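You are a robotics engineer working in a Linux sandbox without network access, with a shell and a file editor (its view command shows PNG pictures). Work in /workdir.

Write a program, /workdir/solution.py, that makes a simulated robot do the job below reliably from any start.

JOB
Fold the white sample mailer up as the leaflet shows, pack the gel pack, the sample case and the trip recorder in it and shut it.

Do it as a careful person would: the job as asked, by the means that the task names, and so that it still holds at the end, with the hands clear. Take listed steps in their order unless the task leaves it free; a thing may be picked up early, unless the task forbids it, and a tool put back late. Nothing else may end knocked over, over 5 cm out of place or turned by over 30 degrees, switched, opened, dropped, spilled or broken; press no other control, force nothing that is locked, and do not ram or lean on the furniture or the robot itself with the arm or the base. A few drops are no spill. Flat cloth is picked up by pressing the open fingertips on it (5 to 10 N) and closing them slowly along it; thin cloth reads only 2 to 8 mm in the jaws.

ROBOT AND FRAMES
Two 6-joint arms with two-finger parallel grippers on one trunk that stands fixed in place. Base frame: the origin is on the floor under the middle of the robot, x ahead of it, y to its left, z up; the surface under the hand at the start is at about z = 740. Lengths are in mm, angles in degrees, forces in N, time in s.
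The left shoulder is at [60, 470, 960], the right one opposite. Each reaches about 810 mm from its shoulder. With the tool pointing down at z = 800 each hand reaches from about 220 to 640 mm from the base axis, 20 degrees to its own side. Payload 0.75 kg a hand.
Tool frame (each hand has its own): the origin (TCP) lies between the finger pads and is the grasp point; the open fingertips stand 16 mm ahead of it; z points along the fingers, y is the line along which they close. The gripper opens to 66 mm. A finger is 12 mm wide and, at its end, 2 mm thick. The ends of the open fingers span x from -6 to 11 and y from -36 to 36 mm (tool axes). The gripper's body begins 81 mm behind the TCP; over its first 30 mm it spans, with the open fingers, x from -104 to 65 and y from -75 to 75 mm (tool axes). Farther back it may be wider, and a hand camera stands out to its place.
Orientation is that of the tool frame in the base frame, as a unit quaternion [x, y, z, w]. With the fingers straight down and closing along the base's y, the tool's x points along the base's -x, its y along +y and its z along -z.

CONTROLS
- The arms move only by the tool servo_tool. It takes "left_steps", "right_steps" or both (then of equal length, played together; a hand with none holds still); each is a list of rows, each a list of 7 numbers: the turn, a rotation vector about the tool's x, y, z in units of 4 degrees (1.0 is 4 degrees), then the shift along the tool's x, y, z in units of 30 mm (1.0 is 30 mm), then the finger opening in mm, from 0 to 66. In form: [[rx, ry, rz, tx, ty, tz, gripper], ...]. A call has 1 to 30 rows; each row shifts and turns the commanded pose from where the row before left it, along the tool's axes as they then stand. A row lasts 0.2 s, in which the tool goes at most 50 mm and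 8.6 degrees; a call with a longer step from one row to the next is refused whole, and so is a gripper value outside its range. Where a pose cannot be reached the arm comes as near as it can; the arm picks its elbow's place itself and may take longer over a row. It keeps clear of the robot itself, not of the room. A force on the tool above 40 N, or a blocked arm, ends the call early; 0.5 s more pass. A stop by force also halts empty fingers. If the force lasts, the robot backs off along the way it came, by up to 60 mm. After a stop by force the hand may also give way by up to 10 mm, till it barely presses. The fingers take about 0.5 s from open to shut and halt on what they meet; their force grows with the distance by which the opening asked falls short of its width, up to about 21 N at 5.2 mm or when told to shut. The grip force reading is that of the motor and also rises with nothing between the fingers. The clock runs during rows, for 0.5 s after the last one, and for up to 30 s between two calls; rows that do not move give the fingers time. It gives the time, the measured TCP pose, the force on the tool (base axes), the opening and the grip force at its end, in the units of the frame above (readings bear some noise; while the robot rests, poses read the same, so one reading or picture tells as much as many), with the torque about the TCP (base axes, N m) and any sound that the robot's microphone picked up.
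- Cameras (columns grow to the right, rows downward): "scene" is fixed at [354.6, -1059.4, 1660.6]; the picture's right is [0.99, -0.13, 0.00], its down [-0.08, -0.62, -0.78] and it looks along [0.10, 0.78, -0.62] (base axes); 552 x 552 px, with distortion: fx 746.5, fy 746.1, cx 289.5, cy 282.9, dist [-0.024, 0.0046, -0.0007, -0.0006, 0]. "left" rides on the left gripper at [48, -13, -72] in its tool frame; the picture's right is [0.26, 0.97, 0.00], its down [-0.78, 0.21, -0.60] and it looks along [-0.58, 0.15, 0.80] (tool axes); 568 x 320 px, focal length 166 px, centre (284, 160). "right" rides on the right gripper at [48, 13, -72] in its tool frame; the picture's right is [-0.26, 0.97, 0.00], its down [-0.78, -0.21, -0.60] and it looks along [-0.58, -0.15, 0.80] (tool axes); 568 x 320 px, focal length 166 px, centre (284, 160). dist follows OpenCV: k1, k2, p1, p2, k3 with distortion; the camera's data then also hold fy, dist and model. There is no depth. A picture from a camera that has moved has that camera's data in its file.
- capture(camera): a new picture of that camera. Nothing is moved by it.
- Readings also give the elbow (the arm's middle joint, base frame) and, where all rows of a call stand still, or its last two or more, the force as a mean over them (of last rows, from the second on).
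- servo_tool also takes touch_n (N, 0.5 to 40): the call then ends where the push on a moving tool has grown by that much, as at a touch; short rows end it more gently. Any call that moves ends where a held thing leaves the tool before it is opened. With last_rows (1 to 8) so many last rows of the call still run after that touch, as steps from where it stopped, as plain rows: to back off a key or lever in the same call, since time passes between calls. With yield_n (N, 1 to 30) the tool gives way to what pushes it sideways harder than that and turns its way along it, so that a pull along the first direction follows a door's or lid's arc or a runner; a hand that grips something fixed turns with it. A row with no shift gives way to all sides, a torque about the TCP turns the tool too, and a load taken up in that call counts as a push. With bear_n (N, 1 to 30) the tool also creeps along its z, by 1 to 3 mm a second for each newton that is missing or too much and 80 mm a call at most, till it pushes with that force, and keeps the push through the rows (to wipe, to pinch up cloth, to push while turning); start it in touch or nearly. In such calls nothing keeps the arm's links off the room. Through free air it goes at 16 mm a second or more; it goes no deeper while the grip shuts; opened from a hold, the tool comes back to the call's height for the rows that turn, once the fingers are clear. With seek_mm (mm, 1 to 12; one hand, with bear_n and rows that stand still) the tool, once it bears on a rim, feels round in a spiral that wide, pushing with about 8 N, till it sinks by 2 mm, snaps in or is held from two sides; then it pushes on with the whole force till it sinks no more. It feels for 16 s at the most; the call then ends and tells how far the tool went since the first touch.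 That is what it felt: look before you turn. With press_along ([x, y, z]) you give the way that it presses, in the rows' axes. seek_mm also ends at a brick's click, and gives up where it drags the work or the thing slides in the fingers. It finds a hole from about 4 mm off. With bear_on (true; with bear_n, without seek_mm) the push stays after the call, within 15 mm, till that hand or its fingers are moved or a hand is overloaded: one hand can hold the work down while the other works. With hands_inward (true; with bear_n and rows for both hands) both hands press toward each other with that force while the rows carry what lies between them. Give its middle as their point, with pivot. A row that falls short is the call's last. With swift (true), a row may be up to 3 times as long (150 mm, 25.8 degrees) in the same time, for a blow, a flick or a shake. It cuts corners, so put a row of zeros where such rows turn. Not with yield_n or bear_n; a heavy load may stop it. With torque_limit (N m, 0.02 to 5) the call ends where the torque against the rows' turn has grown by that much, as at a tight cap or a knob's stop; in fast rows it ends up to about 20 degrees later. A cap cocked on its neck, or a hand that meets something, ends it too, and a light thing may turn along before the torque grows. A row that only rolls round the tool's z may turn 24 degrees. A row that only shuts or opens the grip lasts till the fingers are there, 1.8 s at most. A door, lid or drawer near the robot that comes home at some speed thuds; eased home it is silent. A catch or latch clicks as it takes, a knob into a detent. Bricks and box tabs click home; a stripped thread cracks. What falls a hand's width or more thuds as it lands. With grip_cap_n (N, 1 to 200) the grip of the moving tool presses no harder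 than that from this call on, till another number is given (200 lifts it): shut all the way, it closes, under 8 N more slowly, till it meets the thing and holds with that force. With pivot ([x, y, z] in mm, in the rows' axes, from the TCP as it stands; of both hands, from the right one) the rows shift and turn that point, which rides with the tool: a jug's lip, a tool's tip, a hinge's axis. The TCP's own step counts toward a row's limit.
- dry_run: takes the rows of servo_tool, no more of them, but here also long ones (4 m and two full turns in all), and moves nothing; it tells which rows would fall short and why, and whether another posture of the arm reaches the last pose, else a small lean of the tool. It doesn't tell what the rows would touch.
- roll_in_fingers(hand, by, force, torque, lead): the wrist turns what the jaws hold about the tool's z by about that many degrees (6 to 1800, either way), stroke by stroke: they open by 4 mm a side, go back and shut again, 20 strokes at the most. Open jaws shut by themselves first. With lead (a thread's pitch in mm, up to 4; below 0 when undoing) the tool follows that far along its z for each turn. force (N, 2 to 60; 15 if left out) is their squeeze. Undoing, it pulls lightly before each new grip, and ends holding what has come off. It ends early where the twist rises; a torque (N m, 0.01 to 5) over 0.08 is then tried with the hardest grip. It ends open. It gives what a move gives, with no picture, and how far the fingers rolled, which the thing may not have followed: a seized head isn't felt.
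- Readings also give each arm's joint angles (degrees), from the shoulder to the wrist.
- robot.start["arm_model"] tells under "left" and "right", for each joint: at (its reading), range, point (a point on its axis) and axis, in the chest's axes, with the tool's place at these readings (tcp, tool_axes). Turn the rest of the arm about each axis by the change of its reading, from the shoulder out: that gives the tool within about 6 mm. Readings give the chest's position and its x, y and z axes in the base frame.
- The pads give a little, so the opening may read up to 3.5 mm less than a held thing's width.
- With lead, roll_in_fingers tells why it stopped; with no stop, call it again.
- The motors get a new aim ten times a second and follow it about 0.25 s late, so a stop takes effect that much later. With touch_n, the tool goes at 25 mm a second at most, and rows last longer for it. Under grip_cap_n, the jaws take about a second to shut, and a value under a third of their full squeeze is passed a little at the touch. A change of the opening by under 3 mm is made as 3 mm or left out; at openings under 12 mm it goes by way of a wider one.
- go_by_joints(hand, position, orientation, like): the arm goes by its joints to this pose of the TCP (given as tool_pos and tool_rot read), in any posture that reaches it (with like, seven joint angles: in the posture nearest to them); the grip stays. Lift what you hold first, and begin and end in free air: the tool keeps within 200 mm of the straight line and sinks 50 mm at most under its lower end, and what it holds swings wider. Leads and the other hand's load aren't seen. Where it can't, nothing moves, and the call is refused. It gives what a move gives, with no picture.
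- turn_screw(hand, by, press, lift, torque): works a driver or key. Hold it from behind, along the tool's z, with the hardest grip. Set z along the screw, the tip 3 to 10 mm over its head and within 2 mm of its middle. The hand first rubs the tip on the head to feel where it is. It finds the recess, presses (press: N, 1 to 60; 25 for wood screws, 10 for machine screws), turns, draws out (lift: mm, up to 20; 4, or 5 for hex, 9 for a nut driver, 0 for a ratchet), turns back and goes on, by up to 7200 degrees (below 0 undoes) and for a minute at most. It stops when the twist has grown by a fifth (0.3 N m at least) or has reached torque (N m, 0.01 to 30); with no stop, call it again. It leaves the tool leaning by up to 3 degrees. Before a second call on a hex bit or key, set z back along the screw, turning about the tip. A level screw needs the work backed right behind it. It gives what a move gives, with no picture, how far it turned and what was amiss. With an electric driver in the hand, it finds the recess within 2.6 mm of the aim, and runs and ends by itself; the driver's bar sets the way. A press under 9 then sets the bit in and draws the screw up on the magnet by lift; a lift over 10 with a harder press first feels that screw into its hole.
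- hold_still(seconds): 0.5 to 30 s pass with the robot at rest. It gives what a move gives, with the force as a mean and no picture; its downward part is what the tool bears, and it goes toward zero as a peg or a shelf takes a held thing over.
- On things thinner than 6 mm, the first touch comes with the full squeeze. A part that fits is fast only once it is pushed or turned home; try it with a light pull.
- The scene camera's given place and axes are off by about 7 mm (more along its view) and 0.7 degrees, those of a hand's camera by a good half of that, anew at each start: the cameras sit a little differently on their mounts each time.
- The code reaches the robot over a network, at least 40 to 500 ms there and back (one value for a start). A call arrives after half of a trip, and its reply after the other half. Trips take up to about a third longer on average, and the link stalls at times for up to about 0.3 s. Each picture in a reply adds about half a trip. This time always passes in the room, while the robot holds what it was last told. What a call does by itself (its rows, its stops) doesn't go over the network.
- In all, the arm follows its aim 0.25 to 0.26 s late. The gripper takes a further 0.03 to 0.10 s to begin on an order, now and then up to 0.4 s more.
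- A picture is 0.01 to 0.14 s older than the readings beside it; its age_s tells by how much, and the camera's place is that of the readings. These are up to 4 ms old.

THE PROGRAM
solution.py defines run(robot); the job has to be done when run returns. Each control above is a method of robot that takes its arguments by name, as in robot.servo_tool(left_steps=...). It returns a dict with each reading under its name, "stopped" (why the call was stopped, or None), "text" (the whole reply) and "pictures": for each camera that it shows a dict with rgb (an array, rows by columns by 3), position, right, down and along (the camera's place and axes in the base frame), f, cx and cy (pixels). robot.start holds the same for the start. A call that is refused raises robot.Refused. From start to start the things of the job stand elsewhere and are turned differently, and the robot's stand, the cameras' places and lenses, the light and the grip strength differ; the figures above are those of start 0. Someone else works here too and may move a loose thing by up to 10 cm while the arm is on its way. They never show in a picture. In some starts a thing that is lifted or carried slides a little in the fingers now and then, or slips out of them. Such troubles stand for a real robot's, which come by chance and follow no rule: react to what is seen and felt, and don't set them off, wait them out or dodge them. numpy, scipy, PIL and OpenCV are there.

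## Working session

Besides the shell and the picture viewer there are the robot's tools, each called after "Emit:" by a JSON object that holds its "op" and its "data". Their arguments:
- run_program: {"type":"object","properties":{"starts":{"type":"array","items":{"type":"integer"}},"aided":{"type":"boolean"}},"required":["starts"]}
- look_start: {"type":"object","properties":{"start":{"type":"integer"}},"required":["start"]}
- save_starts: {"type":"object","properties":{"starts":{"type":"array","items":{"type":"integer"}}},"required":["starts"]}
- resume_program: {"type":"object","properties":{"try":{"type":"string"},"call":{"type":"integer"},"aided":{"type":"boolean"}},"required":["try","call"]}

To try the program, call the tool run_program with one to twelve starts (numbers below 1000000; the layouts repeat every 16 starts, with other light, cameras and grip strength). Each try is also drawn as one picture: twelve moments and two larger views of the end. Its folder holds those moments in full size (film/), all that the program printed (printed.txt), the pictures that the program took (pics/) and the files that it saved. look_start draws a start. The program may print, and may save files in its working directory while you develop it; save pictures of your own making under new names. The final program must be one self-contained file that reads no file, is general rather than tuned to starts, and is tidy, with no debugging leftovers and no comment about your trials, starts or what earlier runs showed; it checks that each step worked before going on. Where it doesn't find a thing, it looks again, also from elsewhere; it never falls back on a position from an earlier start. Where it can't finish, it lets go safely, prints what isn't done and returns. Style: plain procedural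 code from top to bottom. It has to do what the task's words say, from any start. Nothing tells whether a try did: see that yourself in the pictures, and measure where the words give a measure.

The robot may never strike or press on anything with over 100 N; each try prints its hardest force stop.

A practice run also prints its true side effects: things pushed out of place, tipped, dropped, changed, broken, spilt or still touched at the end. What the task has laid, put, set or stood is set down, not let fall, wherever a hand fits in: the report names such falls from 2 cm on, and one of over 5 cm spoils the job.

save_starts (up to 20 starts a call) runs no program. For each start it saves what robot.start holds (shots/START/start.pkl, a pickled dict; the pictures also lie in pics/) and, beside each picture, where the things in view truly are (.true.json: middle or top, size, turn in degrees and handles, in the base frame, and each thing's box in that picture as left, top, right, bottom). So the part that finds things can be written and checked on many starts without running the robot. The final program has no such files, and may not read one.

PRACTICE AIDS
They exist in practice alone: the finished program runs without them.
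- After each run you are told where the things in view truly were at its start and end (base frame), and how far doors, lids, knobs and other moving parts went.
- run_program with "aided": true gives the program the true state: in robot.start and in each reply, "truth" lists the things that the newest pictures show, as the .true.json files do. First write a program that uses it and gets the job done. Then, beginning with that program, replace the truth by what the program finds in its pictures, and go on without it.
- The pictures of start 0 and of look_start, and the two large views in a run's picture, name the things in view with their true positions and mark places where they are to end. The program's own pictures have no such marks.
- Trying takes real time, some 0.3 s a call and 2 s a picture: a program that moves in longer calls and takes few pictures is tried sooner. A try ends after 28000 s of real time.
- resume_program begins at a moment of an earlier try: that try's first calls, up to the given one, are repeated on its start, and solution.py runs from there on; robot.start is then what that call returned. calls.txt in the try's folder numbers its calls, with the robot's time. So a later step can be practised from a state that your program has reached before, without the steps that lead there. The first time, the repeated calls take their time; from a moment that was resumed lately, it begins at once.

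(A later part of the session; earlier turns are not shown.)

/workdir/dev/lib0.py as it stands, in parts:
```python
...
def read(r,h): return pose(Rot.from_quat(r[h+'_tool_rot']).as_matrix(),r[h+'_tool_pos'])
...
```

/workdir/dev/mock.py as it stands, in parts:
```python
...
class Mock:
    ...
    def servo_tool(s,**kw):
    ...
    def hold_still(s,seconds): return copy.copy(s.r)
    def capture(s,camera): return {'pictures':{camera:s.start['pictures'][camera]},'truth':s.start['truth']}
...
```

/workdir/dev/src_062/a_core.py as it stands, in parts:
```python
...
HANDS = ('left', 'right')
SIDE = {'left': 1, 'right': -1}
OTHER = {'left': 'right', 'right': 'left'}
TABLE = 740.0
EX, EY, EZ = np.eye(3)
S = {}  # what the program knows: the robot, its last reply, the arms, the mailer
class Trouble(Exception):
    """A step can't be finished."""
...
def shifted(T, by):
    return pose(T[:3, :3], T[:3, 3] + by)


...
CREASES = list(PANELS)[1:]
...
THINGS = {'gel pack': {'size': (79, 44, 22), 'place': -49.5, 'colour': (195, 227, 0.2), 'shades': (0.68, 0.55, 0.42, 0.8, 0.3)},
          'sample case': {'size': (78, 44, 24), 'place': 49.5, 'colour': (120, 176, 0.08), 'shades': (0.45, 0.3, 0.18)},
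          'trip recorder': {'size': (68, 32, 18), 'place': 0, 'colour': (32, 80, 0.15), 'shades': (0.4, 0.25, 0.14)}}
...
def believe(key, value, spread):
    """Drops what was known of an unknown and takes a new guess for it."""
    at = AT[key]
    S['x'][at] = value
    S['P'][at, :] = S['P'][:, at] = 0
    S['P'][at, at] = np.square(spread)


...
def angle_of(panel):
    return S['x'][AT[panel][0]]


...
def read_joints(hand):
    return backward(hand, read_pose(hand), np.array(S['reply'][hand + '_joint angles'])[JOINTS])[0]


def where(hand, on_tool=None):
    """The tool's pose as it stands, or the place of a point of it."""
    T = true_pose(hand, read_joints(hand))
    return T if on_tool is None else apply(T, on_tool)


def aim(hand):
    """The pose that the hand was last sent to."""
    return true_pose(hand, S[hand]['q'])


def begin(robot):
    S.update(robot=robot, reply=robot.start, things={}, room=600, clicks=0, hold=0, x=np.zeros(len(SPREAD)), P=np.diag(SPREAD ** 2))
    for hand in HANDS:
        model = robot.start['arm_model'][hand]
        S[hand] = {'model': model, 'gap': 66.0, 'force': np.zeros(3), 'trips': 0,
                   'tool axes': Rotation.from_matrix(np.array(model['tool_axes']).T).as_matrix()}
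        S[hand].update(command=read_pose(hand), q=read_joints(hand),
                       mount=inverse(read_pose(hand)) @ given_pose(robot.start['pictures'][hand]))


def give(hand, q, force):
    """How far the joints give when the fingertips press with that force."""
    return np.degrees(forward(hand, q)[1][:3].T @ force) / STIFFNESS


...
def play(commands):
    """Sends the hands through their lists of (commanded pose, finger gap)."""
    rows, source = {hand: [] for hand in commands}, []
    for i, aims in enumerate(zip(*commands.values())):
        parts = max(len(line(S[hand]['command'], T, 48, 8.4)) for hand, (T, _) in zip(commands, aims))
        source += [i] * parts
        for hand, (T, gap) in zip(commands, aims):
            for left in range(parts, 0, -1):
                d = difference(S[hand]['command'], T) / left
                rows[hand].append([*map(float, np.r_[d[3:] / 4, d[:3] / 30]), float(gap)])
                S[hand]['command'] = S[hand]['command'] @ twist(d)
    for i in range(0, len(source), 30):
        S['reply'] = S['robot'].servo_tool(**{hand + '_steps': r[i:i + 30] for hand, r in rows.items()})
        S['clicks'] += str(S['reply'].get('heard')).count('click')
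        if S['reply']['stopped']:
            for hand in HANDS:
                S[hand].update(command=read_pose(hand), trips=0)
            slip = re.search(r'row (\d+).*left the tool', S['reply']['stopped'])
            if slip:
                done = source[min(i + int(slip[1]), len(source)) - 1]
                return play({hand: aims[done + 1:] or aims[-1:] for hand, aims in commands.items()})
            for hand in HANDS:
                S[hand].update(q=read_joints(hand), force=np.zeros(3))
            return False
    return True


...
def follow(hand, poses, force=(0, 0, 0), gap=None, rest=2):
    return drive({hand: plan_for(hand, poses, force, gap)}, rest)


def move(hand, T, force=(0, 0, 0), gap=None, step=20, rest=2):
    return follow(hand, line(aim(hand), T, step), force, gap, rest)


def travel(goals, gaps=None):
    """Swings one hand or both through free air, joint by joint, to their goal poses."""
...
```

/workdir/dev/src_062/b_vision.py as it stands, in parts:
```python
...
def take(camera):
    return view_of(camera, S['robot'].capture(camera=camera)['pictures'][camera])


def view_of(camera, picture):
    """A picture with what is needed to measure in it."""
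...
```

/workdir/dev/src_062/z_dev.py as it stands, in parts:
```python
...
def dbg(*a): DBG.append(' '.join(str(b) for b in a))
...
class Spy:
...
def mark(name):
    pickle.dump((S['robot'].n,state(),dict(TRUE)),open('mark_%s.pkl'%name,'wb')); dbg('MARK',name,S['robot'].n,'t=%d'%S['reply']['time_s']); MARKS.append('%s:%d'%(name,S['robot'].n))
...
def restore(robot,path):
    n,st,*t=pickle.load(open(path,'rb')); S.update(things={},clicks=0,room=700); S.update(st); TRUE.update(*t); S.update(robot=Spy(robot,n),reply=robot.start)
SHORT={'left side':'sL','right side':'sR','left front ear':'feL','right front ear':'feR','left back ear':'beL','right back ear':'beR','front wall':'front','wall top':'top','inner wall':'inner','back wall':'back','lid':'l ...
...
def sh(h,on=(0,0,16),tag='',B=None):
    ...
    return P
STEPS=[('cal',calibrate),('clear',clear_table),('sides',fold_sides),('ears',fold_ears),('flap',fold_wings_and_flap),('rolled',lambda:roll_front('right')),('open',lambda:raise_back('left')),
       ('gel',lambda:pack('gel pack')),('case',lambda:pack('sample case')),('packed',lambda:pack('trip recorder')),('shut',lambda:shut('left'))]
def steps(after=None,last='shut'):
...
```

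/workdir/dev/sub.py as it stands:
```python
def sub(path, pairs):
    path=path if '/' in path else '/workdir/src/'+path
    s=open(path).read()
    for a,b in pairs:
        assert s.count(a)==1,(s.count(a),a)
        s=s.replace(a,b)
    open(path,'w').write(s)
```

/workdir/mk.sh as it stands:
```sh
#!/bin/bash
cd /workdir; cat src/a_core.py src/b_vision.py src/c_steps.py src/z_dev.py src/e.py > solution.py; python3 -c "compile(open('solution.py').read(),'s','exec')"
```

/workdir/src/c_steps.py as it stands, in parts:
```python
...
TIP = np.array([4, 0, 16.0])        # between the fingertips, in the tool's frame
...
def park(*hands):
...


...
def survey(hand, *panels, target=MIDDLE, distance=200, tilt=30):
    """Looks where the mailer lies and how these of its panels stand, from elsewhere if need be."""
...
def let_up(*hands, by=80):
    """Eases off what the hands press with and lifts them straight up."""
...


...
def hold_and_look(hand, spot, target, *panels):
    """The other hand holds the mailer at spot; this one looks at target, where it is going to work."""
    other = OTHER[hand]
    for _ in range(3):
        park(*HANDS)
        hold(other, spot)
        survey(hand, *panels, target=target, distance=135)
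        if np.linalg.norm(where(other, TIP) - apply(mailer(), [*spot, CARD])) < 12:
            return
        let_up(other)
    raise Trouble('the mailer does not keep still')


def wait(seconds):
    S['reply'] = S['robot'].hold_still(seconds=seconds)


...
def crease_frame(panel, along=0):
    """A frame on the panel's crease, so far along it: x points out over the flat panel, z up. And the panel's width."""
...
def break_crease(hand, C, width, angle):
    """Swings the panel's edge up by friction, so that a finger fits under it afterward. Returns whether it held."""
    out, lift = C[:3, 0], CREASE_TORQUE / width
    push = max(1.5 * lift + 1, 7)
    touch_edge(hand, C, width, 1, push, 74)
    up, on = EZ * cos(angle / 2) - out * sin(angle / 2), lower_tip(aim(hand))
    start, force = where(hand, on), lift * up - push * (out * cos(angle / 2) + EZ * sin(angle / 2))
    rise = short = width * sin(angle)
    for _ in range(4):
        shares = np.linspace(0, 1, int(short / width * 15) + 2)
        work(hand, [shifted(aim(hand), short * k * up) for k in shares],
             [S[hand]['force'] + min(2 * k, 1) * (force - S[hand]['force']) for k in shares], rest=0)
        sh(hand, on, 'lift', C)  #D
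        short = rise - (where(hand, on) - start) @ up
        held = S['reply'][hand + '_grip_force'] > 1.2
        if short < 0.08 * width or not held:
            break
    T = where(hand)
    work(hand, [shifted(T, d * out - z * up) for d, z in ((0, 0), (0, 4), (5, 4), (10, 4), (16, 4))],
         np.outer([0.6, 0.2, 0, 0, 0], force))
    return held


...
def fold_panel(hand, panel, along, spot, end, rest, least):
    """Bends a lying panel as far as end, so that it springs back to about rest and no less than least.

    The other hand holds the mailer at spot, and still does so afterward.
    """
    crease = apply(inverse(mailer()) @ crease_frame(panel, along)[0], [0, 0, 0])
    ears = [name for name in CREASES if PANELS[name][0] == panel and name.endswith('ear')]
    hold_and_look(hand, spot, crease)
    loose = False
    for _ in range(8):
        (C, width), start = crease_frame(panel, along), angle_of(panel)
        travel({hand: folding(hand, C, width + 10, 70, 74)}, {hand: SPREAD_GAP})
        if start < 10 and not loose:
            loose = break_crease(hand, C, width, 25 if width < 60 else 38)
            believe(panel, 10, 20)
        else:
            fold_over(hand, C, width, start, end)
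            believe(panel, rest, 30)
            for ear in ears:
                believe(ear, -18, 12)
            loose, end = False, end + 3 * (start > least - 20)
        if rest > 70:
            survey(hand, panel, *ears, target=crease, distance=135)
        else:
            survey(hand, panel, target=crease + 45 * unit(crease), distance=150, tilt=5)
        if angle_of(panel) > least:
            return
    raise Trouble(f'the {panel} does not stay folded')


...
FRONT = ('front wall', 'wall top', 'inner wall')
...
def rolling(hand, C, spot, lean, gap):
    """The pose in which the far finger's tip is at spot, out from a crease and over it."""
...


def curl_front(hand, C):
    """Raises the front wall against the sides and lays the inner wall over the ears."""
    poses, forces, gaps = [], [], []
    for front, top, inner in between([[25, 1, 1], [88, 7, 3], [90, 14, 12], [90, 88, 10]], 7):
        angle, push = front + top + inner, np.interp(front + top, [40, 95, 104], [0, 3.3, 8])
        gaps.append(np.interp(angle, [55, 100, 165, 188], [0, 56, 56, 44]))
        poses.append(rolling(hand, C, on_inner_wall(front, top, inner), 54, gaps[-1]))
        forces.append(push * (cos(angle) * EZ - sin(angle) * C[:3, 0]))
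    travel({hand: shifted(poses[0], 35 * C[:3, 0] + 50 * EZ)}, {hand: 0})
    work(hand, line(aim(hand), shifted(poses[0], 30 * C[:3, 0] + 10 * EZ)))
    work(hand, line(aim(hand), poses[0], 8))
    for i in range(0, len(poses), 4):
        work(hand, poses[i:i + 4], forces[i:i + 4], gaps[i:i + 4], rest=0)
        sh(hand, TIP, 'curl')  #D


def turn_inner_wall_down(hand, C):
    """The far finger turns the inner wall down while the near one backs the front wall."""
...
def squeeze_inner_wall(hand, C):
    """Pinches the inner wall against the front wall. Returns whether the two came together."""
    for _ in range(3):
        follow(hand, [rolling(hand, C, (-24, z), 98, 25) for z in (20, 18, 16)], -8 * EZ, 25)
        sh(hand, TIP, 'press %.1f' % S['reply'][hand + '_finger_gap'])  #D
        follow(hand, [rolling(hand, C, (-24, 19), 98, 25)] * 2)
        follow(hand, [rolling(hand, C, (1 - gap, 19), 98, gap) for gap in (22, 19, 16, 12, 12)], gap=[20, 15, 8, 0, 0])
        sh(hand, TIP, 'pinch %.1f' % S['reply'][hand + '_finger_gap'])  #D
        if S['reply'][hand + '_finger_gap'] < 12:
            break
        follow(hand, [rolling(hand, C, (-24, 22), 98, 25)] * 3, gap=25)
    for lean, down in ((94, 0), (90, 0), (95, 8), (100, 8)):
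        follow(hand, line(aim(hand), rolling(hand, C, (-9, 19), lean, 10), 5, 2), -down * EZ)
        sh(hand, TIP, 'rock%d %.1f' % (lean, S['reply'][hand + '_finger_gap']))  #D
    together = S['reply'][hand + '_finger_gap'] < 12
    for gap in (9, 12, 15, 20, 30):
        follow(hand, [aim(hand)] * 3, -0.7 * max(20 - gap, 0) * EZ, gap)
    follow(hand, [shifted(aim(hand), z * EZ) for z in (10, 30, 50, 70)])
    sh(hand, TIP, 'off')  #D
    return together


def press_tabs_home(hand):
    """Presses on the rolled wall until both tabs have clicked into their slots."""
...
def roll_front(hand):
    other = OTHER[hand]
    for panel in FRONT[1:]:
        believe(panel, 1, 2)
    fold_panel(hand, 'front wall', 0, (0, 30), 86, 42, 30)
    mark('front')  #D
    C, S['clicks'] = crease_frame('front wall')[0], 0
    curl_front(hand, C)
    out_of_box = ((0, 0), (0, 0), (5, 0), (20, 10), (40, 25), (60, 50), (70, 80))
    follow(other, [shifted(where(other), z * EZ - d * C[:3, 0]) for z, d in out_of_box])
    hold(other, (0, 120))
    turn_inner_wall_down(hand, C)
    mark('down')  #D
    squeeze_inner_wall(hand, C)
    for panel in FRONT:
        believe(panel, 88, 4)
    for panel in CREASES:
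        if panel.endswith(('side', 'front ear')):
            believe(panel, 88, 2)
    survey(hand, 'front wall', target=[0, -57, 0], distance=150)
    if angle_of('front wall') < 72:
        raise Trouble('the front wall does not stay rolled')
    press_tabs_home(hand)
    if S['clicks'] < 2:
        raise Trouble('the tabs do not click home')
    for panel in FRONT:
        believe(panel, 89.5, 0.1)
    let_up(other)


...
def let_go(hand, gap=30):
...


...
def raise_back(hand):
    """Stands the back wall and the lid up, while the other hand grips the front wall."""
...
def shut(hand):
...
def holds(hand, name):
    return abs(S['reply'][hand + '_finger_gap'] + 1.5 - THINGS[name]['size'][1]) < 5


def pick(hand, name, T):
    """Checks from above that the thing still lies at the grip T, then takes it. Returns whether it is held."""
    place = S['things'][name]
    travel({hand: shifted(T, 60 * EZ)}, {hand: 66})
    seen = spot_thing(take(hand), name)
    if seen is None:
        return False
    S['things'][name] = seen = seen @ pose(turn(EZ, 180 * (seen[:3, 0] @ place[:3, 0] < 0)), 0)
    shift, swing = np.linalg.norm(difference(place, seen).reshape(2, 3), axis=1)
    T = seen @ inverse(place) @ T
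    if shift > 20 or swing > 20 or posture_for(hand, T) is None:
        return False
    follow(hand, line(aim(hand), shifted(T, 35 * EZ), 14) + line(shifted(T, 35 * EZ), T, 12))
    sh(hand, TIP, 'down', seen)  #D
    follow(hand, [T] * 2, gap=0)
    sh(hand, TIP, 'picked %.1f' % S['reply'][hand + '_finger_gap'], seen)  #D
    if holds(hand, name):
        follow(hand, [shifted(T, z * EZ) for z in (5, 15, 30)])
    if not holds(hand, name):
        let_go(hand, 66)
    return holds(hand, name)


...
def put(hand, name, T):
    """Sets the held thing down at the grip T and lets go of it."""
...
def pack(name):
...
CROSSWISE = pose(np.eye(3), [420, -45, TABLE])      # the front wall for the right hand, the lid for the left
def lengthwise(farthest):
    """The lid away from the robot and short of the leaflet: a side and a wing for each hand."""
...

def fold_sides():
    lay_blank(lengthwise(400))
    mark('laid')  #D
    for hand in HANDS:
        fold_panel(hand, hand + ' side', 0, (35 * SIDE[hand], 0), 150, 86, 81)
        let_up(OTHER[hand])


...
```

```bash
cd /workdir && python3 - <<'E'
exec(open('dev/sub.py').read())
sub('a_core.py',[
('''        S[hand] = {'model': model, 'gap': 66.0, 'force': np.zeros(3), 'trips': 0,''',
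 '''        S[hand] = {'model': model, 'gap': 66.0, 'force': np.zeros(3), 'trips': 0, 'taken': None,'''),
('''def give(hand, q, force):''','''def listen(reply):
    """Counts the clicks of the mailer's tabs."""
    S['clicks'] += str(reply.get('heard')).count('click')
    return reply


def give(hand, q, force):'''),
('''        S['reply'] = S['robot'].servo_tool(**{hand + '_steps': r[i:i + 30] for hand, r in rows.items()})
        S['clicks'] += str(S['reply'].get('heard')).count('click')
''','''        S['reply'] = listen(S['robot'].servo_tool(**{hand + '_steps': r[i:i + 30] for hand, r in rows.items()}))
'''),
])
sub('b_vision.py',[("view_of(camera, S['robot'].capture(camera=camera)['pictures'][camera])","view_of(camera, listen(S['robot'].capture(camera=camera))['pictures'][camera])")])
sub('c_steps.py',[
("S['reply'] = S['robot'].hold_still(seconds=seconds)","S['reply'] = listen(S['robot'].hold_still(seconds=seconds))"),
('''    hold_and_look(hand, spot, crease)
    loose = False
    for _ in range(8):
        (C, width), start = crease_frame(panel, along), angle_of(panel)
''','''    hold_and_look(hand, spot, crease, *([panel] if angle_of(panel) > 5 else []))
    loose = False
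    for _ in range(8):
        (C, width), start = crease_frame(panel, along), angle_of(panel)
        if start > least:
            break
'''),
('''        if angle_of(panel) > least:
            return
    raise Trouble(f'the {panel} does not stay folded')''','''    if angle_of(panel) <= least:
        raise Trouble(f'the {panel} does not stay folded')'''),
('''        sh(hand, TIP, 'curl')  #D
''','''        sh(hand, TIP, 'curl')  #D
        if where(hand)[2, 3] > aim(hand)[2, 3] + 8:
            raise Trouble('the front wall does not curl over')
'''),
('''    for panel in FRONT[1:]:
        believe(panel, 1, 2)
    fold_panel(hand, 'front wall', 0, (0, 30), 86, 42, 30)
    mark('front')  #D
    C, S['clicks'] = crease_frame('front wall')[0], 0
''','''    fold_panel(hand, 'front wall', 0, (0, 30), 86, 42, 30)
    mark('front')  #D
    C = crease_frame('front wall')[0]
'''),
('''    if holds(hand, name):
        follow(hand, [shifted(T, z * EZ) for z in (5, 15, 30)])''','''    S[hand]['taken'] = name, T
    if holds(hand, name):
        follow(hand, [shifted(T, z * EZ) for z in (5, 15, 30)])'''),
('''    return abs(S['reply'][hand + '_finger_gap'] + 1.5 - THINGS[name]['size'][1]) < 5''',
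 '''    return S[hand]['gap'] == 0 and abs(S['reply'][hand + '_finger_gap'] + 1.5 - THINGS[name]['size'][1]) < 5'''),
])
s=open('src/c_steps.py').read()
s=s[:s.index('def fold_sides():')]+'''def free_hands():
    """Sets down what a hand carries where it took it, lets go of the mailer and parks."""
    for hand in HANDS:
        S[hand]['q'], S[hand]['force'] = read_joints(hand), np.zeros(3)
        if S[hand]['taken'] and holds(hand, S[hand]['taken'][0]):
            name, T = S[hand]['taken']
            move(hand, shifted(aim(hand), 50 * EZ))
            travel({hand: shifted(T, 60 * EZ)})
            put(hand, name, T)
        elif where(hand, TIP)[2] < TABLE + 120:
            let_go(hand, min(S['reply'][hand + '_finger_gap'] + 12, 66))
    park(*HANDS)


def attempt(step, *arguments):
    """Does a step of the job. Where that goes wrong, frees the hands and begins it again."""
    for tries_left in (2, 1, 0):
        try:
            return step(*arguments)
        except (Trouble, S['robot'].Refused) as trouble:
            print(f'Trouble: {trouble}.')
            dbg('TROUBLE', trouble)  #D
            free_hands()
            if not tries_left:
                raise


def fold_sides():
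    attempt(lay_blank, lengthwise(400))
    mark('laid')  #D
    for hand in HANDS:
        attempt(fold_panel, hand, hand + ' side', 0, (35 * SIDE[hand], 0), 150, 86, 81)
        let_up(OTHER[hand])


def fold_ears():
    for ear, x, y in ((' front ear', 65, 140), (' back ear', 72, -80)):
        for hand in HANDS:
            attempt(fold_ear, hand, hand + ear, (x * SIDE[hand], y))


def fold_wings_and_flap():
    attempt(bring_to, lengthwise(360))
    for hand in HANDS:
        attempt(fold_panel, hand, hand + ' wing', 160, (28 * SIDE[hand], 155), 149, 92, 87)
        let_up(OTHER[hand])
    mark('wings')  #D
    attempt(bring_to, CROSSWISE)
    attempt(fold_panel, 'left', 'flap', 10, (-10, 125), 95, 55, 42)
    let_up('right')


def fold_front():
    for panel in FRONT[1:]:
        believe(panel, 1, 2)
    attempt(roll_front, 'right')


def run(robot):
    begin(robot)
    undone = ['fold the mailer', *(f'pack the {name}' for name in THINGS), 'shut the mailer']
    try:
        attempt(calibrate)
        mark('cal')  #D
        attempt(clear_table)
        mark('clear')  #D
        fold_sides()
        mark('sides')  #D
        fold_ears()
        mark('ears')  #D
        fold_wings_and_flap()
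        mark('flap')  #D
        fold_front()
        mark('rolled')  #D
        attempt(raise_back, 'left')
        mark('open')  #D
        undone.pop(0)
        for name in THINGS:
            attempt(pack, name)
            mark(name.split()[0])  #D
            undone.pop(0)
        attempt(shut, 'left')
        mark('shut')  #D
        print('The mailer is folded, packed and shut.')
    except (Trouble, robot.Refused) as trouble:
        print(f'Given up because {trouble}. Not done: {", ".join(undone)}.')
'''
open('src/c_steps.py','w').write(s)
sub('z_dev.py',[
("('rolled',lambda:roll_front('right')),('open',lambda:raise_back('left')),","('rolled',fold_front),('open',lambda:attempt(raise_back,'left')),"),
("('gel',lambda:pack('gel pack')),('case',lambda:pack('sample case')),('packed',lambda:pack('trip recorder')),('shut',lambda:shut('left'))]","('gel',lambda:attempt(pack,'gel pack')),('sample',lambda:attempt(pack,'sample case')),('trip',lambda:attempt(pack,'trip recorder')),('shut',lambda:attempt(shut,'left'))]\nfull=run"),
("S.update(robot=Spy(robot,n),reply=robot.start)","S.update(robot=Spy(robot,n),reply=robot.start); [S[h].setdefault('taken',None) for h in HANDS]"),
])
E
cat > src/e.py <<'E'
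def main(robot):
    restore(robot,'/workdir/runs/061_start0/mark_down.pkl'); hand='right'; C=crease_frame('front wall')[0]
    follow(hand, [rolling(hand, C, (-24, z), 98, 25) for z in (20, 18, 16)], -8 * EZ, 25)
    sh(hand, TIP, 'press %.1f' % S['reply'][hand + '_finger_gap'])
    Z=11
    follow(hand, [rolling(hand, C, (-24, Z), 98, 25)] * 2)
    sh(hand, TIP, 'ready %.1f' % S['reply'][hand + '_finger_gap'])
    follow(hand, [rolling(hand, C, (1 - gap, Z), 98, gap) for gap in (22, 19, 16, 12, 12)], gap=[20, 15, 8, 0, 0])
    sh(hand, TIP, 'pinch %.1f' % S['reply'][hand + '_finger_gap'])
    for z in (13,15,17,19,22):
        follow(hand, [rolling(hand, C, (-11, z), 98, 12)])
        sh(hand, TIP, 'up %.1f' % S['reply'][hand + '_finger_gap'])
    print('\n'.join(d[:150] for d in DBG))
E
./mk.sh
```

```text
(no output)
```

Emit:
{"op": "resume_program", "data": {"try": "061_start0", "call": 349, "aided": true}}

```text
start 0: the program ran to its end; ended at 987 s after 8 calls; force stops 0; side effects: mailer front is still touched; mailer inner is still touched; mailer lid is still touched; picture: runs/064_start0/film.png
truly, at the start (base frame, mm): white sample mailer middle [473.0, -107.0, 741.0], turned 6.0 degrees; gel pack middle [532.0, 362.0, 751.0], turned 54.0 degrees; white sample mailer inside top [473.0, -106.0, 743.0], turned 6.0 degrees; sample case middle [680.0, -339.0, 752.0], turned 163.0 degrees; trip recorder middle [451.0, -367.0, 749.0], turned -35.0 degrees; white sample mailer inner wall middle [487.0, -234.0, 741.0], turned to 0.0 degrees (shut 90.0, open 0.0); white sample mailer wall top middle [484.0, -210.0, 741.0], turned to -0.0 degrees (shut 90.0, open 0.0); white sample mailer left lid wing middle [355.0, 35.0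, 741.0], turned to 0.0 degrees (shut 90.0, open 0.0); white sample mailer front wall middle [482.0, -185.0, 741.0], turned to -0.0 degrees (shut 90.0, open 0.0); white sample mailer lid flap middle [450.0, 111.0, 741.0], turned to 0.0 degrees (shut 90.0, open 0.0); white sample mailer left front ear middle [370.0, -199.0, 741.0], turned to -0.0 degrees (shut 90.0, open 0.0); white sample mailer lid middle [457.0, 43.0, 741.0], turned to -0.0 degrees (shut 90.0, open 0.0); white sample mailer left back ear middle [353.0, -42.0, 741.0], turned to 0.0 degrees (shut 90.0, open 0.0); white sample mailer back wall middle [465.0, -30.0, 741.0], turned to -0.0 degrees (shut 90.0, open 0.0); white sample mailer right front ear middle [594.0, -175.0, 741.0], turned to -0.0 degrees (shut 90.0, open 0.0); white sample mailer left side middle [361.0, -119.0, 741.0], turned to 0.0 degrees (shut 90.0, open 0.0)
truly, at the end (base frame, mm): white sample mailer middle [426.0, -50.0, 746.0], turned -2.0 degrees; gel pack middle [581.0, 441.0, 751.0], turned 179.0 degrees; white sample mailer inside top [426.0, -48.0, 747.0], turned -2.0 degrees; sample case middle [576.0, -447.0, 752.0], turned 178.0 degrees; trip recorder middle [482.0, -447.0, 749.0], turned 0.0 degrees; white sample mailer inner wall middle [424.0, -98.0, 773.0], turned to 107.9 degrees (shut 90.0, open 0.0); white sample mailer front wall middle [424.0, -105.0, 771.0], turned to 90.3 degrees (shut 90.0, open 0.0); white sample mailer wall top middle [424.0, -100.0, 793.0], turned to 72.3 degrees (shut 90.0, open 0.0); white sample mailer lid middle [430.0, 101.0, 741.0], turned to 1.3 degrees (shut 90.0, open 0.0); white sample mailer back wall middle [428.0, 28.0, 742.0], turned to 2.4 degrees (shut 90.0, open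 0.0); white sample mailer left front ear middle [360.0, -100.0, 771.0], turned to 89.8 degrees (shut 90.0, open 0.0); white sample mailer lid flap middle [432.0, 163.0, 755.0], turned to 52.2 degrees (shut 90.0, open 0.0); white sample mailer left lid wing middle [346.0, 106.0, 757.0], turned to 97.9 degrees (shut 90.0, open 0.0); white sample mailer right lid wing middle [516.0, 101.0, 757.0], turned to 95.1 degrees (shut 90.0, open 0.0); white sample mailer left back ear middle [360.0, 10.0, 764.0], turned to 83.1 degrees (shut 90.0, open 0.0); white sample mailer right back ear middle [495.0, 6.0, 764.0], turned to 81.7 degrees (shut 90.0, open 0.0)
truly, parts that move: white sample mailer inner wall turns from 90 (shut) to 0 (open) degrees: 0 at the start, 0 to 109.8 on the way, 107.9 at the end; white sample mailer wall top turns from 90 (shut) to 0 (open) degrees: -0 at the start, -0 to 98 on the way, 72.3 at the end; white sample mailer left lid wing turns from 90 (shut) to 0 (open) degrees: 0 at the start, -0.1 to 165.8 on the way, 97.9 at the end; white sample mailer front wall turns from 90 (shut) to 0 (open) degrees: -0 at the start, -0.1 to 91.4 on the way, 90.3 at the end; white sample mailer lid flap turns from 90 (shut) to 0 (open) degrees: 0 at the start, 0 to 93.7 on the way, 52.2 at the end; white sample mailer left front ear turns from 90 (shut) to 0 (open) degrees: -0 at the start, -25.9 to 146.7 on the way, 89.8 at the end; white sample mailer lid turns from 90 (shut) to 0 (open) degrees: -0 at the start, -0.2 to 1.3 on the way, 1.3 at the end; white sample mailer left back ear turns from 90 (shut) to 0 (open) degrees: 0 at the start, -25.9 to 146.2 on the way, 83.1 at the end
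350 press 25.5 r w -0.0 -46.0 19.4 | at 0.6 -47.7 13.6 | F -4 -6 2 g1.7 | 425 -50 -2 t0 inner=59.2 top=97.7 wL=97.9 front=88.7 flap=52.2 feL=89.8 beL=
351 ready 25.9 r w -0.0 -46.0 14.4 | at 1.9 -46.2 14.8 | F -5 -7 0 g4.3 | 426 -50 -2 t1 inner=57.2
352 pinch 9.8 r w -0.0 -52.5 13.5 | at 2.6 -53.2 14.1 | F 2 2 7 g20.9 | 426 -50 -1 t0 inner=109.8 top=70.3 front=90.6
353 up 9.4 r w -0.0 -52.5 15.5 | at 2.8 -53.1 15.4 | F 6 7 1 g20.6 | 426 -50 -1 t1 
354 up 9.4 r w -0.0 -52.5 17.5 | at 2.9 -53.0 16.1 | F 8 9 0 g20.5 | 426 -50 -1 t1 inner=108.7 top=71.4 back=1.0
355 up 9.4 r w -0.0 -52.5 19.5 | at 2.8 -53.1 16.0 | F 10 12 0 g20.7 | 426 -50 -1 t1 
356 up 9.1 r w -0.0 -52.5 21.5 | at 2.4 -52.7 17.5 | F 8 8 -3 g20.0 | 426 -50 -2 t2 inner=107.8 top=72.4
357 up 8.8 r w -0.0 -52.5 24.5 | at 2.0 -52.1 21.7 | F 4 5 -2 g19.9 | 426 -50 -2 t4 lid=1.3 back=2.4
```

```bash
cd /workdir && python3 - <<'E'
exec(open('dev/sub.py').read())
sub('c_steps.py',[
('''        follow(hand, [rolling(hand, C, (-24, 19), 98, 25)] * 2)
        follow(hand, [rolling(hand, C, (1 - gap, 19), 98, gap) for''','''        follow(hand, [rolling(hand, C, (-24, 11), 98, 25)] * 2)
        follow(hand, [rolling(hand, C, (1 - gap, 11), 98, gap) for'''),
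('''    for _ in range(3):
        follow(hand, [rolling(hand, C, (-24, z), 98, 25) for z''','''    for _ in range(4):
        follow(hand, [rolling(hand, C, (-24, z), 98, 25) for z'''),
('''rolling(hand, C, (-9, 19), lean, 10)''','''rolling(hand, C, (-9, 13), lean, 10)'''),
])
E
cat > src/e.py <<'E'
def main(robot):
    restore(robot,'/workdir/runs/061_start0/mark_down.pkl'); hand='right'; C=crease_frame('front wall')[0]
    squeeze_inner_wall(hand, C)
    for panel in FRONT:
        believe(panel, 88, 4)
    for panel in CREASES:
        if panel.endswith(('side', 'front ear')):
            believe(panel, 88, 2)
    survey(hand, 'front wall', target=[0, -57, 0], distance=150)
    press_tabs_home(hand)
    print('\n'.join(d[:150] for d in DBG))
E
./mk.sh
```

```text
(no output)
```

Emit:
{"op": "resume_program", "data": {"try": "061_start0", "call": 349, "aided": true}}

```text
start 0: the program ran to its end; ended at 1013 s after 19 calls; force stops 0; side effects: mailer lid is still touched; picture: runs/065_start0/film.png
truly, at the start (base frame, mm): white sample mailer middle [473.0, -107.0, 741.0], turned 6.0 degrees; gel pack middle [532.0, 362.0, 751.0], turned 54.0 degrees; white sample mailer inside top [473.0, -106.0, 743.0], turned 6.0 degrees; sample case middle [680.0, -339.0, 752.0], turned 163.0 degrees; trip recorder middle [451.0, -367.0, 749.0], turned -35.0 degrees; white sample mailer inner wall middle [487.0, -234.0, 741.0], turned to 0.0 degrees (shut 90.0, open 0.0); white sample mailer wall top middle [484.0, -210.0, 741.0], turned to -0.0 degrees (shut 90.0, open 0.0); white sample mailer left lid wing middle [355.0, 35.0, 741.0], turned to 0.0 degrees (shut 90.0, open 0.0); white sample mailer front wall middle [482.0, -185.0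, 741.0], turned to -0.0 degrees (shut 90.0, open 0.0); white sample mailer lid flap middle [450.0, 111.0, 741.0], turned to 0.0 degrees (shut 90.0, open 0.0); white sample mailer left front ear middle [370.0, -199.0, 741.0], turned to -0.0 degrees (shut 90.0, open 0.0); white sample mailer lid middle [457.0, 43.0, 741.0], turned to -0.0 degrees (shut 90.0, open 0.0); white sample mailer left back ear middle [353.0, -42.0, 741.0], turned to 0.0 degrees (shut 90.0, open 0.0); white sample mailer back wall middle [465.0, -30.0, 741.0], turned to -0.0 degrees (shut 90.0, open 0.0); white sample mailer right front ear middle [594.0, -175.0, 741.0], turned to -0.0 degrees (shut 90.0, open 0.0); white sample mailer left side middle [361.0, -119.0, 741.0], turned to 0.0 degrees (shut 90.0, open 0.0)
truly, at the end (base frame, mm): white sample mailer middle [426.0, -50.0, 742.0], turned -2.0 degrees; gel pack middle [581.0, 441.0, 751.0], turned 179.0 degrees; white sample mailer inside top [427.0, -48.0, 743.0], turned -2.0 degrees; sample case middle [576.0, -447.0, 752.0], turned 178.0 degrees; trip recorder middle [482.0, -447.0, 749.0], turned 0.0 degrees; white sample mailer lid middle [430.0, 101.0, 741.0], turned to 0.2 degrees (shut 90.0, open 0.0); white sample mailer back wall middle [429.0, 28.0, 741.0], turned to -0.2 degrees (shut 90.0, open 0.0); white sample mailer lid flap middle [432.0, 163.0, 755.0], turned to 52.2 degrees (shut 90.0, open 0.0); white sample mailer left lid wing middle [346.0, 106.0, 757.0], turned to 97.8 degrees (shut 90.0, open 0.0); white sample mailer right lid wing middle [516.0, 102.0, 757.0], turned to 95.0 degrees (shut 90.0, open 0.0); white sample mailer wall top middle [425.0, -103.0, 784.0], turned to 91.2 degrees (shut 90.0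, open 0.0); white sample mailer left back ear middle [360.0, 8.0, 763.0], turned to 83.0 degrees (shut 90.0, open 0.0); white sample mailer right back ear middle [496.0, 5.0, 763.0], turned to 81.7 degrees (shut 90.0, open 0.0); white sample mailer inner wall middle [425.0, -99.0, 763.0], turned to 87.9 degrees (shut 90.0, open 0.0); white sample mailer front wall middle [425.0, -107.0, 763.0], turned to 89.3 degrees (shut 90.0, open 0.0); white sample mailer right front ear middle [490.0, -105.0, 763.0], turned to 89.5 degrees (shut 90.0, open 0.0)
truly, parts that move: white sample mailer inner wall turns from 90 (shut) to 0 (open) degrees: 0 at the start, 0 to 109.4 on the way, 87.9 at the end; white sample mailer wall top turns from 90 (shut) to 0 (open) degrees: -0 at the start, -0 to 98 on the way, 91.2 at the end; white sample mailer left lid wing turns from 90 (shut) to 0 (open) degrees: 0 at the start, 0 to 97.9 on the way, 97.8 at the end; white sample mailer front wall turns from 90 (shut) to 0 (open) degrees: -0 at the start, -0 to 90.6 on the way, 89.3 at the end; white sample mailer lid flap turns from 90 (shut) to 0 (open) degrees: 0 at the start, 0 to 52.2 on the way, 52.2 at the end; white sample mailer left front ear turns from 90 (shut) to 0 (open) degrees: -0 at the start, -0 to -0 on the way, -0 at the end; white sample mailer lid turns from 90 (shut) to 0 (open) degrees: -0 at the start, -0 to 0.2 on the way, 0.2 at the end; white sample mailer left back ear turns from 90 (shut) to 0 (open) degrees: 0 at the start, 0 to 83.1 on the way, 83 at the end
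356 HEARD 'click, click' squeeze_inner_wall
350 press 25.5 r w -0.0 -46.0 19.4 | at 0.6 -47.7 13.6 | F -4 -6 2 g1.7 | 425 -50 -2 t0 inner=59.2 top=97.7 wL=97.9 front=88.7 flap=52.2 feL=90.3 beL=
352 pinch 9.8 r w -0.0 -52.5 13.5 | at 2.9 -53.1 14.3 | F 3 3 7 g20.5 | 427 -50 -1 t0 inner=109.4 top=70.7 front=90.6
353 rock94 8.8 r w -0.0 -53.6 14.9 | at 2.9 -52.9 14.3 | F -1 -1 0 g18.8 | 427 -50 -1 t0 
354 rock90 8.4 r w -0.0 -53.6 14.5 | at 3.2 -52.7 13.8 | F 8 10 1 g18.5 | 427 -50 -1 t0 
355 rock95 9.1 r w -0.0 -53.6 15.0 | at 2.9 -52.8 13.7 | F -2 -3 5 g19.2 | 427 -50 -1 t0 inner=104.2 top=76.2
356 HEARD 'click, click' squeeze_inner_wall
356 rock100 10.1 r w -0.0 -53.5 15.5 | at 3.0 -53.1 13.8 | F -6 -8 5 g20.3 | 427 -50 -1 t0 inner=101.1 top=79.5
362 off r w -0.0 -53.5 85.5 | at 0.2 -54.6 80.3 | F 1 2 -1 g0.0 | 426 -50 -2 t0 inner=98.7 front=89.4
364 survey r front wall err -7.4 1.7 0.3 inner 88/98 top 87/80 flap 55/52 feL 87/90
367 tabs r w -0.0 -50.6 46.5 | at 1.7 -50.6 45.2 | F 4 4 22 g16.4 | 426 -50 -2 t0 inner=88.0 top=91.0 sL=88.8
```

```bash
cd /workdir && printf 'def main(robot):\n    full(Spy(robot))\n' > src/e.py && ./mk.sh && cat dev/mock.py | head -80 && timeout 550 python3 dev/mock.py 9 2>&1 | tail -15
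```

```text
"""kinematic mock: python3 dev/mock.py [start]; prints hand-hand clearance and lowest body point"""
import sys,pickle,json,copy,os,numpy as np
from scipy.spatial import cKDTree
G={}; exec(open('/workdir/solution.py').read(),G)
k=int(sys.argv[1]) if len(sys.argv)>1 else 1
def box(x,y,z,s=12):
    g=[np.linspace(a,b,int((b-a)/s)+2) for a,b in (x,y,z)]
    return np.stack(np.meshgrid(*g),-1).reshape(-1,3)
def cloud(h,gap):
    sy=-13 if h=='left' else 13
    body=[box((-32,32),(-76,76),(-100,-72)),box((-38,25),(-30,30),(-215,-100)),box((-122,-40),(-24,24),(-138,-104)),box((32,67),(sy-13,sy+13),(-90,-62))]
    f=[]
    for s in(1,-1):
        for z in np.arange(16,-72,-6):
            t=min((16-z)/56,1)
            for x in np.linspace(-1-24*t,9+21*t,4):
                for y in (8*t,2+25*t): f.append((x,s*(gap/2+y),z))
    return np.vstack(body),np.array(f)
class Mock:
    class Refused(Exception): pass
    def __init__(s):
        s.start=pickle.load(open(f'/workdir/shots/{k}/start.pkl','rb'))
        t=json.load(open(f'/workdir/shots/{k}/pics/000_scene.true.json')); s.start['truth']=t['things'] if isinstance(t,dict) else t
        s.r=copy.deepcopy(s.start); s.T={h:G['pose'](G['Rotation'].from_quat(s.r[h+'_tool_rot']).as_matrix(),s.r[h+'_tool_pos']) for h in('left','right')}; s.n=0
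    def put(s,h,T,q=None):
        J=np.array(s.r[h+'_joint angles']); s.T[h]=T
        J[G['JOINTS']],e=G['backward'](h,T,J[G['JOINTS']] if q is None else q)
        s.r[h+'_joint angles']=list(J); s.r[h+'_tool_pos']=list(T[:3,3]); s.r[h+'_tool_rot']=list(G['Rotation'].from_matrix(T[:3,:3]).as_quat())
    def servo_tool(s,**kw):
        n=max(len(kw.get(h+'_steps',[])) for h in s.T); assert n<=30; near=999; low=999; far=0; pitch=99; s.n+=1
        for i in range(n):
            P={}
            for h in s.T:
                rows=kw.get(h+'_steps')
                if rows:
                    r=np.array(rows[i]); assert np.linalg.norm(r[:3])*4<=8.6 and np.linalg.norm(r[3:6])*30<=50 and 0<=r[6]<=66,r
                    s.put(h,s.T[h]@G['twist'](np.r_[r[3:6]*30,r[:3]*4])); s.r[h+'_finger_gap']=r[6]; pitch=min(pitch,s.r[h+'_joint angles'][5])
        if pitch<12: print('   !! call',G['S']['robot'].n,'pitch %d'%pitch)
        s.r['time_s']+=0.2*n+0.5
        return copy.copy(s.r)
    def hold_still(s,seconds): return copy.copy(s.r)
    def capture(s,camera): return {'pictures':{camera:s.start['pictures'][camera]},'truth':s.start['truth']}
os.makedirs('/tmp/mock',exist_ok=True); os.chdir('/tmp/mock')
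_loc=G['locate']; _res=G['restore']
G['locate']=lambda *a,**k: True; G['shows_contents']=lambda v:False
TH={}
for f in __import__('glob').glob(f'/workdir/shots/{k}/pics/000_*.true.json'):
    t=json.load(open(f)); TH.update({a['name']:a for a in (t['things'] if isinstance(t,dict) else t)})
TH.setdefault('trip recorder',dict(centre=[450,-300],yaw=0))
def spot(v,n):
    P=G['S']['things'].get(n); t=TH[n]
    return P if P is not None else G['pose'](G['turn']([0,0,1],t['yaw']+90),[*t['centre'][:2],740])
G['spot_thing']=spot; G['holds']=lambda h,n:True; G['grip_as_seen']=lambda h,n,g:g
_bel=G['believe']
def believe(key,v,s):
    if key=='mailer' and list(v)==[400,0,0]: m=TH['white sample mailer']; v=[*m['centre'][:2],m['yaw']]
    if key in('left side','right side') and v==86:
        for e in(' front ear',' back ear'): _bel(key[:-5]+e,-25,1)
    _bel(key,v,s)
G['believe']=believe
_pt=G['press_tabs_home']
def pt(h): G['S']['clicks']=2; _pt(h)
G['press_tabs_home']=pt; G['find_fingers']=lambda v:0; G['view_of']=lambda c,p:{}
def restore(robot,path):
    _res(robot,path); S=G['S']
    for h in robot.T: robot.put(h,S[h]['command'],S[h]['q']); robot.r[h+'_finger_gap']=S[h]['gap']
    S['reply']=copy.copy(robot.r)
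_tb=G['take_bearings']; G['take_bearings']=lambda h:None
G['leaflet_foot']=lambda v:[714,648,624,678,650,660,642,660,720,663,625,696,633,663,762,660][k%16]
_bc=G['break_crease']
def bc(*a): _bc(*a); return True
G['break_crease']=bc
G['restore']=restore; G['sh']=lambda *a,**k:None; G['cheat']=lambda:None; G['MOCK']=True
class Any(dict):
    def get(s,k,d=None): return 90
    def __missing__(s,k): return 90

_drive=G['drive']; SEEN={}
def card():
    out=[]
   !! call 271 press_down<hold<hold_and_look hands 169 low 36 leaflet 456 platform 85 body-card 6 fingers-card 1
   !! call 275 touch_edge<break_crease<bc hands 29 low 36 leaflet 508 platform 150 body-card 6 fingers-card 1
   !! call 277 break_crease<bc<fold_panel hands 21 low 36 leaflet 505 platform 150 body-card 6 fingers-card 0
   !! call 284 fold_over<fold_panel<attempt hands 63 low 28 leaflet 517 platform 150 body-card 6 fingers-card 0
   !! call 290 let_up<fold_wings_and_flap<run hands 37 low 36 leaflet 456 platform 150 body-card 6 fingers-card 1
   !! call 362 push_lid<raise_back<attempt hands 19 low 29 leaflet 506 platform 176 body-card 51 fingers-card 0
The mailer is folded, packed and shut.
cal:19 clear:74 laid:100 sides:144 ears:204 wings:258 flap:290 front:311 down:325 rolled:345 open:370 gel:390 sample:410 trip:429 shut:463
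time 1045 calls 378
```

Emit:
{"op": "run_program", "data": {"starts": [7,8,9,10,11,12,13,14,15,19,21,22], "aided": true}}

```text
start 7: the program ran to its end; ended at 1763 s after 652 calls; force stops 1, the hardest at 40 N; side effects: none; picture: runs/066_start7/film.png
truly, at the start (base frame, mm): white sample mailer middle [462.0, -33.0, 741.0], turned 80.0 degrees; gel pack middle [458.0, 300.0, 751.0], turned -63.0 degrees; white sample mailer inside top [461.0, -32.0, 743.0], turned 80.0 degrees; sample case middle [432.0, -278.0, 752.0], turned -121.0 degrees; trip recorder middle [518.0, -373.0, 749.0], turned -42.0 degrees; white sample mailer right lid wing middle [328.0, 94.0, 741.0], turned to 0.0 degrees (shut 90.0, open 0.0); white sample mailer right back ear middle [405.0, 92.0, 741.0], turned to 0.0 degrees (shut 90.0, open 0.0); white sample mailer lid middle [313.0, -7.0, 741.0], turned to -0.0 degrees (shut 90.0, open 0.0); white sample mailer back wall middle [385.0, -19.0, 741.0], turned to -0.0 degrees (shut 90.0, open 0.0); white sample mailer lid flap middle [246.0, 5.0, 741.0], turned to -0.0 degrees (shut 90.0, open 0.0); white sample mailer right side middle [482.0, 79.0, 741.0], turned to 0.0 degrees (shut 90.0, open 0.0); white sample mailer left front ear middle [522.0, -158.0, 741.0], turned to -0.0 degrees (shut 90.0, open 0.0); white sample mailer left side middle [443.0, -144.0, 741.0], turned to 0.0 degrees (shut 90.0, open 0.0); white sample mailer left lid wing middle [294.0, -108.0, 741.0], turned to 0.0 degrees (shut 90.0, open 0.0); white sample mailer left back ear middle [367.0, -131.0, 741.0], turned to 0.0 degrees (shut 90.0, open 0.0); white sample mailer right front ear middle [561.0, 65.0, 741.0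], turned to -0.0 degrees (shut 90.0, open 0.0)
truly, at the end (base frame, mm): white sample mailer middle [421.0, -50.0, 741.0], turned -1.0 degrees; gel pack middle [373.0, -42.0, 754.0], turned 179.0 degrees; white sample mailer inside top [421.0, -48.0, 743.0], turned -1.0 degrees; sample case middle [480.0, -47.0, 755.0], turned -180.0 degrees; trip recorder middle [423.0, -41.0, 752.0], turned 179.0 degrees; white sample mailer wall top middle [420.0, -104.0, 785.0], turned to 87.9 degrees (shut 90.0, open 0.0); white sample mailer front wall middle [420.0, -107.0, 763.0], turned to 89.3 degrees (shut 90.0, open 0.0); white sample mailer inner wall middle [420.0, -100.0, 764.0], turned to 91.2 degrees (shut 90.0, open 0.0); white sample mailer left side middle [329.0, -48.0, 763.0], turned to 89.8 degrees (shut 90.0, open 0.0); white sample mailer left lid wing middle [335.0, -43.0, 766.0], turned to 93.2 degrees (shut 90.0, open 0.0); white sample mailer lid middle [421.0, -43.0, 782.0], turned to 95.6 degrees (shut 90.0, open 0.0); white sample mailer left back ear middle [354.0, 5.0, 763.0], turned to 89.3 degrees (shut 90.0, open 0.0); white sample mailer right lid wing middle [507.0, -46.0, 766.0], turned to 94.1 degrees (shut 90.0, open 0.0); white sample mailer right side middle [512.0, -52.0, 763.0], turned to 89.8 degrees (shut 90.0, open 0.0); white sample mailer back wall middle [422.0, 8.0, 763.0], turned to 87.3 degrees (shut 90.0, open 0.0); white sample mailer right back ear middle [489.0, 2.0, 763.0], turned to 89.3 degrees (shut 90.0, open 0.0)
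truly, parts that move: white sample mailer right lid wing turns from 90 (shut) to 0 (open) degrees: 0 at the start, -0.3 to 162.1 on the way, 94.1 at the end; white sample mailer right back ear turns from 90 (shut) to 0 (open) degrees: 0 at the start, -33.1 to 146 on the way, 89.3 at the end; white sample mailer lid turns from 90 (shut) to 0 (open) degrees: -0 at the start, -0.2 to 95.6 on the way, 95.6 at the end; white sample mailer back wall turns from 90 (shut) to 0 (open) degrees: -0 at the start, -1.2 to 90.7 on the way, 87.3 at the end; white sample mailer lid flap turns from 90 (shut) to 0 (open) degrees: -0 at the start, -0 to 106.8 on the way, 83.9 at the end; white sample mailer right side turns from 90 (shut) to 0 (open) degrees: 0 at the start, 0 to 147.8 on the way, 89.8 at the end; white sample mailer left front ear turns from 90 (shut) to 0 (open) degrees: -0 at the start, -30.4 to 146.5 on the way, 89.5 at the end; white sample mailer left side turns from 90 (shut) to 0 (open) degrees: 0 at the start, -0.1 to 147.2 on the way, 89.8 at the end
77 STOP stopped in row 17 (left hand): the force on the tool passed its limit at 40 N (the reading slide_stroke<lay_blank<attempt
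399 HEARD 'click, click' squeeze_inner_wall<roll_front<attempt
629 STOP stopped in row 5 (right hand): the held thing left the tool; the commanded pose is now the lower_lid<shut<attempt
The mailer is folded, packed and shut.
cal:19 clear:71 laid:105 sides:157 ears:217 wings:284 flap:322 front:378 down:392 rolled:412 open:437 gel:458 sample:479 trip:499 shut:652

start 8: the program ran to its end; ended at 1254 s after 499 calls; force stops 0; side effects: none; picture: runs/066_start8/film.png
truly, at the start (base frame, mm): white sample mailer middle [425.0, -4.0, 741.0], turned -177.0 degrees; gel pack middle [634.0, 300.0, 751.0], turned -144.0 degrees; white sample mailer inside top [425.0, -6.0, 743.0], turned -177.0 degrees; sample case middle [555.0, -348.0, 752.0], turned 13.0 degrees; trip recorder middle [647.0, -151.0, 749.0], turned -116.0 degrees; white sample mailer right front ear middle [308.0, 71.0, 741.0], turned to -0.0 degrees (shut 90.0, open 0.0); white sample mailer inner wall middle [419.0, 123.0, 741.0], turned to 0.0 degrees (shut 90.0, open 0.0); white sample mailer wall top middle [420.0, 99.0, 741.0], turned to -0.0 degrees (shut 90.0, open 0.0); white sample mailer front wall middle [421.0, 74.0, 741.0], turned to -0.0 degrees (shut 90.0, open 0.0); white sample mailer right side middle [312.0, -10.0, 741.0], turned to 0.0 degrees (shut 90.0, open 0.0); white sample mailer right lid wing middle [329.0, -163.0, 741.0], turned to 0.0 degrees (shut 90.0, open 0.0); white sample mailer right back ear middle [315.0, -87.0, 741.0], turned to 0.0 degrees (shut 90.0, open 0.0); white sample mailer lid middle [432.0, -155.0, 741.0], turned to -0.0 degrees (shut 90.0, open 0.0); white sample mailer left front ear middle [534.0, 81.0, 741.0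], turned to -0.0 degrees (shut 90.0, open 0.0); white sample mailer lid flap middle [435.0, -224.0, 741.0], turned to 0.0 degrees (shut 90.0, open 0.0); white sample mailer back wall middle [428.0, -83.0, 741.0], turned to -0.0 degrees (shut 90.0, open 0.0)
truly, at the end (base frame, mm): white sample mailer middle [419.0, -56.0, 741.0], turned -2.0 degrees; gel pack middle [368.0, -47.0, 754.0], turned -3.0 degrees; white sample mailer inside top [419.0, -54.0, 743.0], turned -2.0 degrees; sample case middle [480.0, -54.0, 755.0], turned 176.0 degrees; trip recorder middle [419.0, -46.0, 752.0], turned 178.0 degrees; white sample mailer wall top middle [417.0, -110.0, 785.0], turned to 89.0 degrees (shut 90.0, open 0.0); white sample mailer front wall middle [417.0, -113.0, 763.0], turned to 89.3 degrees (shut 90.0, open 0.0); white sample mailer inner wall middle [417.0, -106.0, 764.0], turned to 90.1 degrees (shut 90.0, open 0.0); white sample mailer left side middle [327.0, -52.0, 763.0], turned to 89.8 degrees (shut 90.0, open 0.0); white sample mailer lid middle [419.0, -49.0, 782.0], turned to 95.6 degrees (shut 90.0, open 0.0); white sample mailer right lid wing middle [505.0, -54.0, 766.0], turned to 94.1 degrees (shut 90.0, open 0.0); white sample mailer right side middle [510.0, -60.0, 763.0], turned to 89.8 degrees (shut 90.0, open 0.0); white sample mailer left back ear middle [354.0, 0.0, 763.0], turned to 89.3 degrees (shut 90.0, open 0.0); white sample mailer back wall middle [421.0, 1.0, 763.0], turned to 87.3 degrees (shut 90.0, open 0.0); white sample mailer right back ear middle [488.0, -5.0, 763.0], turned to 89.3 degrees (shut 90.0, open 0.0)
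truly, parts that move: white sample mailer right front ear turns from 90 (shut) to 0 (open) degrees: -0 at the start, -30.8 to 146.3 on the way, 89.5 at the end; white sample mailer inner wall turns from 90 (shut) to 0 (open) degrees: 0 at the start, 0 to 110.9 on the way, 90.1 at the end; white sample mailer wall top turns from 90 (shut) to 0 (open) degrees: -0 at the start, -0.2 to 98.1 on the way, 89 at the end; white sample mailer front wall turns from 90 (shut) to 0 (open) degrees: -0 at the start, -0.1 to 91.9 on the way, 89.3 at the end; white sample mailer right side turns from 90 (shut) to 0 (open) degrees: 0 at the start, 0 to 147.2 on the way, 89.8 at the end; white sample mailer right lid wing turns from 90 (shut) to 0 (open) degrees: 0 at the start, 0 to 161.4 on the way, 94.1 at the end; white sample mailer right back ear turns from 90 (shut) to 0 (open) degrees: 0 at the start, -30.7 to 146 on the way, 89.3 at the end; white sample mailer lid turns from 90 (shut) to 0 (open) degrees: -0 at the start, -0.1 to 95.6 on the way, 95.6 at the end
362 HEARD 'click, click' squeeze_inner_wall<roll_front<attempt
The mailer is folded, packed and shut.
cal:19 clear:78 laid:96 sides:154 ears:215 wings:282 flap:320 front:341 down:355 rolled:375 open:400 gel:421 sample:442 trip:468 shut:499

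start 9: the program ran to its end; ended at 1638 s after 577 calls; force stops 0; side effects: none; picture: runs/066_start9/film.png
truly, at the start (base frame, mm): white sample mailer middle [446.0, 132.0, 741.0], turned 178.0 degrees; gel pack middle [332.0, 322.0, 751.0], turned 46.0 degrees; white sample mailer inside top [446.0, 130.0, 743.0], turned 178.0 degrees; sample case middle [635.0, -225.0, 752.0], turned -142.0 degrees; trip recorder middle [462.0, -342.0, 749.0], turned 3.0 degrees; white sample mailer right side middle [333.0, 137.0, 741.0], turned to 0.0 degrees (shut 90.0, open 0.0); white sample mailer right front ear middle [336.0, 217.0, 741.0], turned to -0.0 degrees (shut 90.0, open 0.0); white sample mailer right back ear middle [330.0, 59.0, 741.0], turned to 0.0 degrees (shut 90.0, open 0.0); white sample mailer right lid wing middle [337.0, -17.0, 741.0], turned to 0.0 degrees (shut 90.0, open 0.0); white sample mailer lid flap middle [437.0, -88.0, 741.0], turned to 0.0 degrees (shut 90.0, open 0.0); white sample mailer front wall middle [449.0, 210.0, 741.0], turned to -0.0 degrees (shut 90.0, open 0.0); white sample mailer back wall middle [443.0, 54.0, 741.0], turned to -0.0 degrees (shut 90.0, open 0.0); white sample mailer wall top middle [450.0, 235.0, 741.0], turned to -0.0 degrees (shut 90.0, open 0.0); white sample mailer inner wall middle [451.0, 260.0, 741.0], turned to 0.0 degrees (shut 90.0, open 0.0); white sample mailer lid middle [440.0, -19.0, 741.0], turned to -0.0 degrees (shut 90.0, open 0.0); white sample mailer left side middle [559.0, 127.0, 741.0], turned to 0.0 degrees (shut 90.0, open 0.0)
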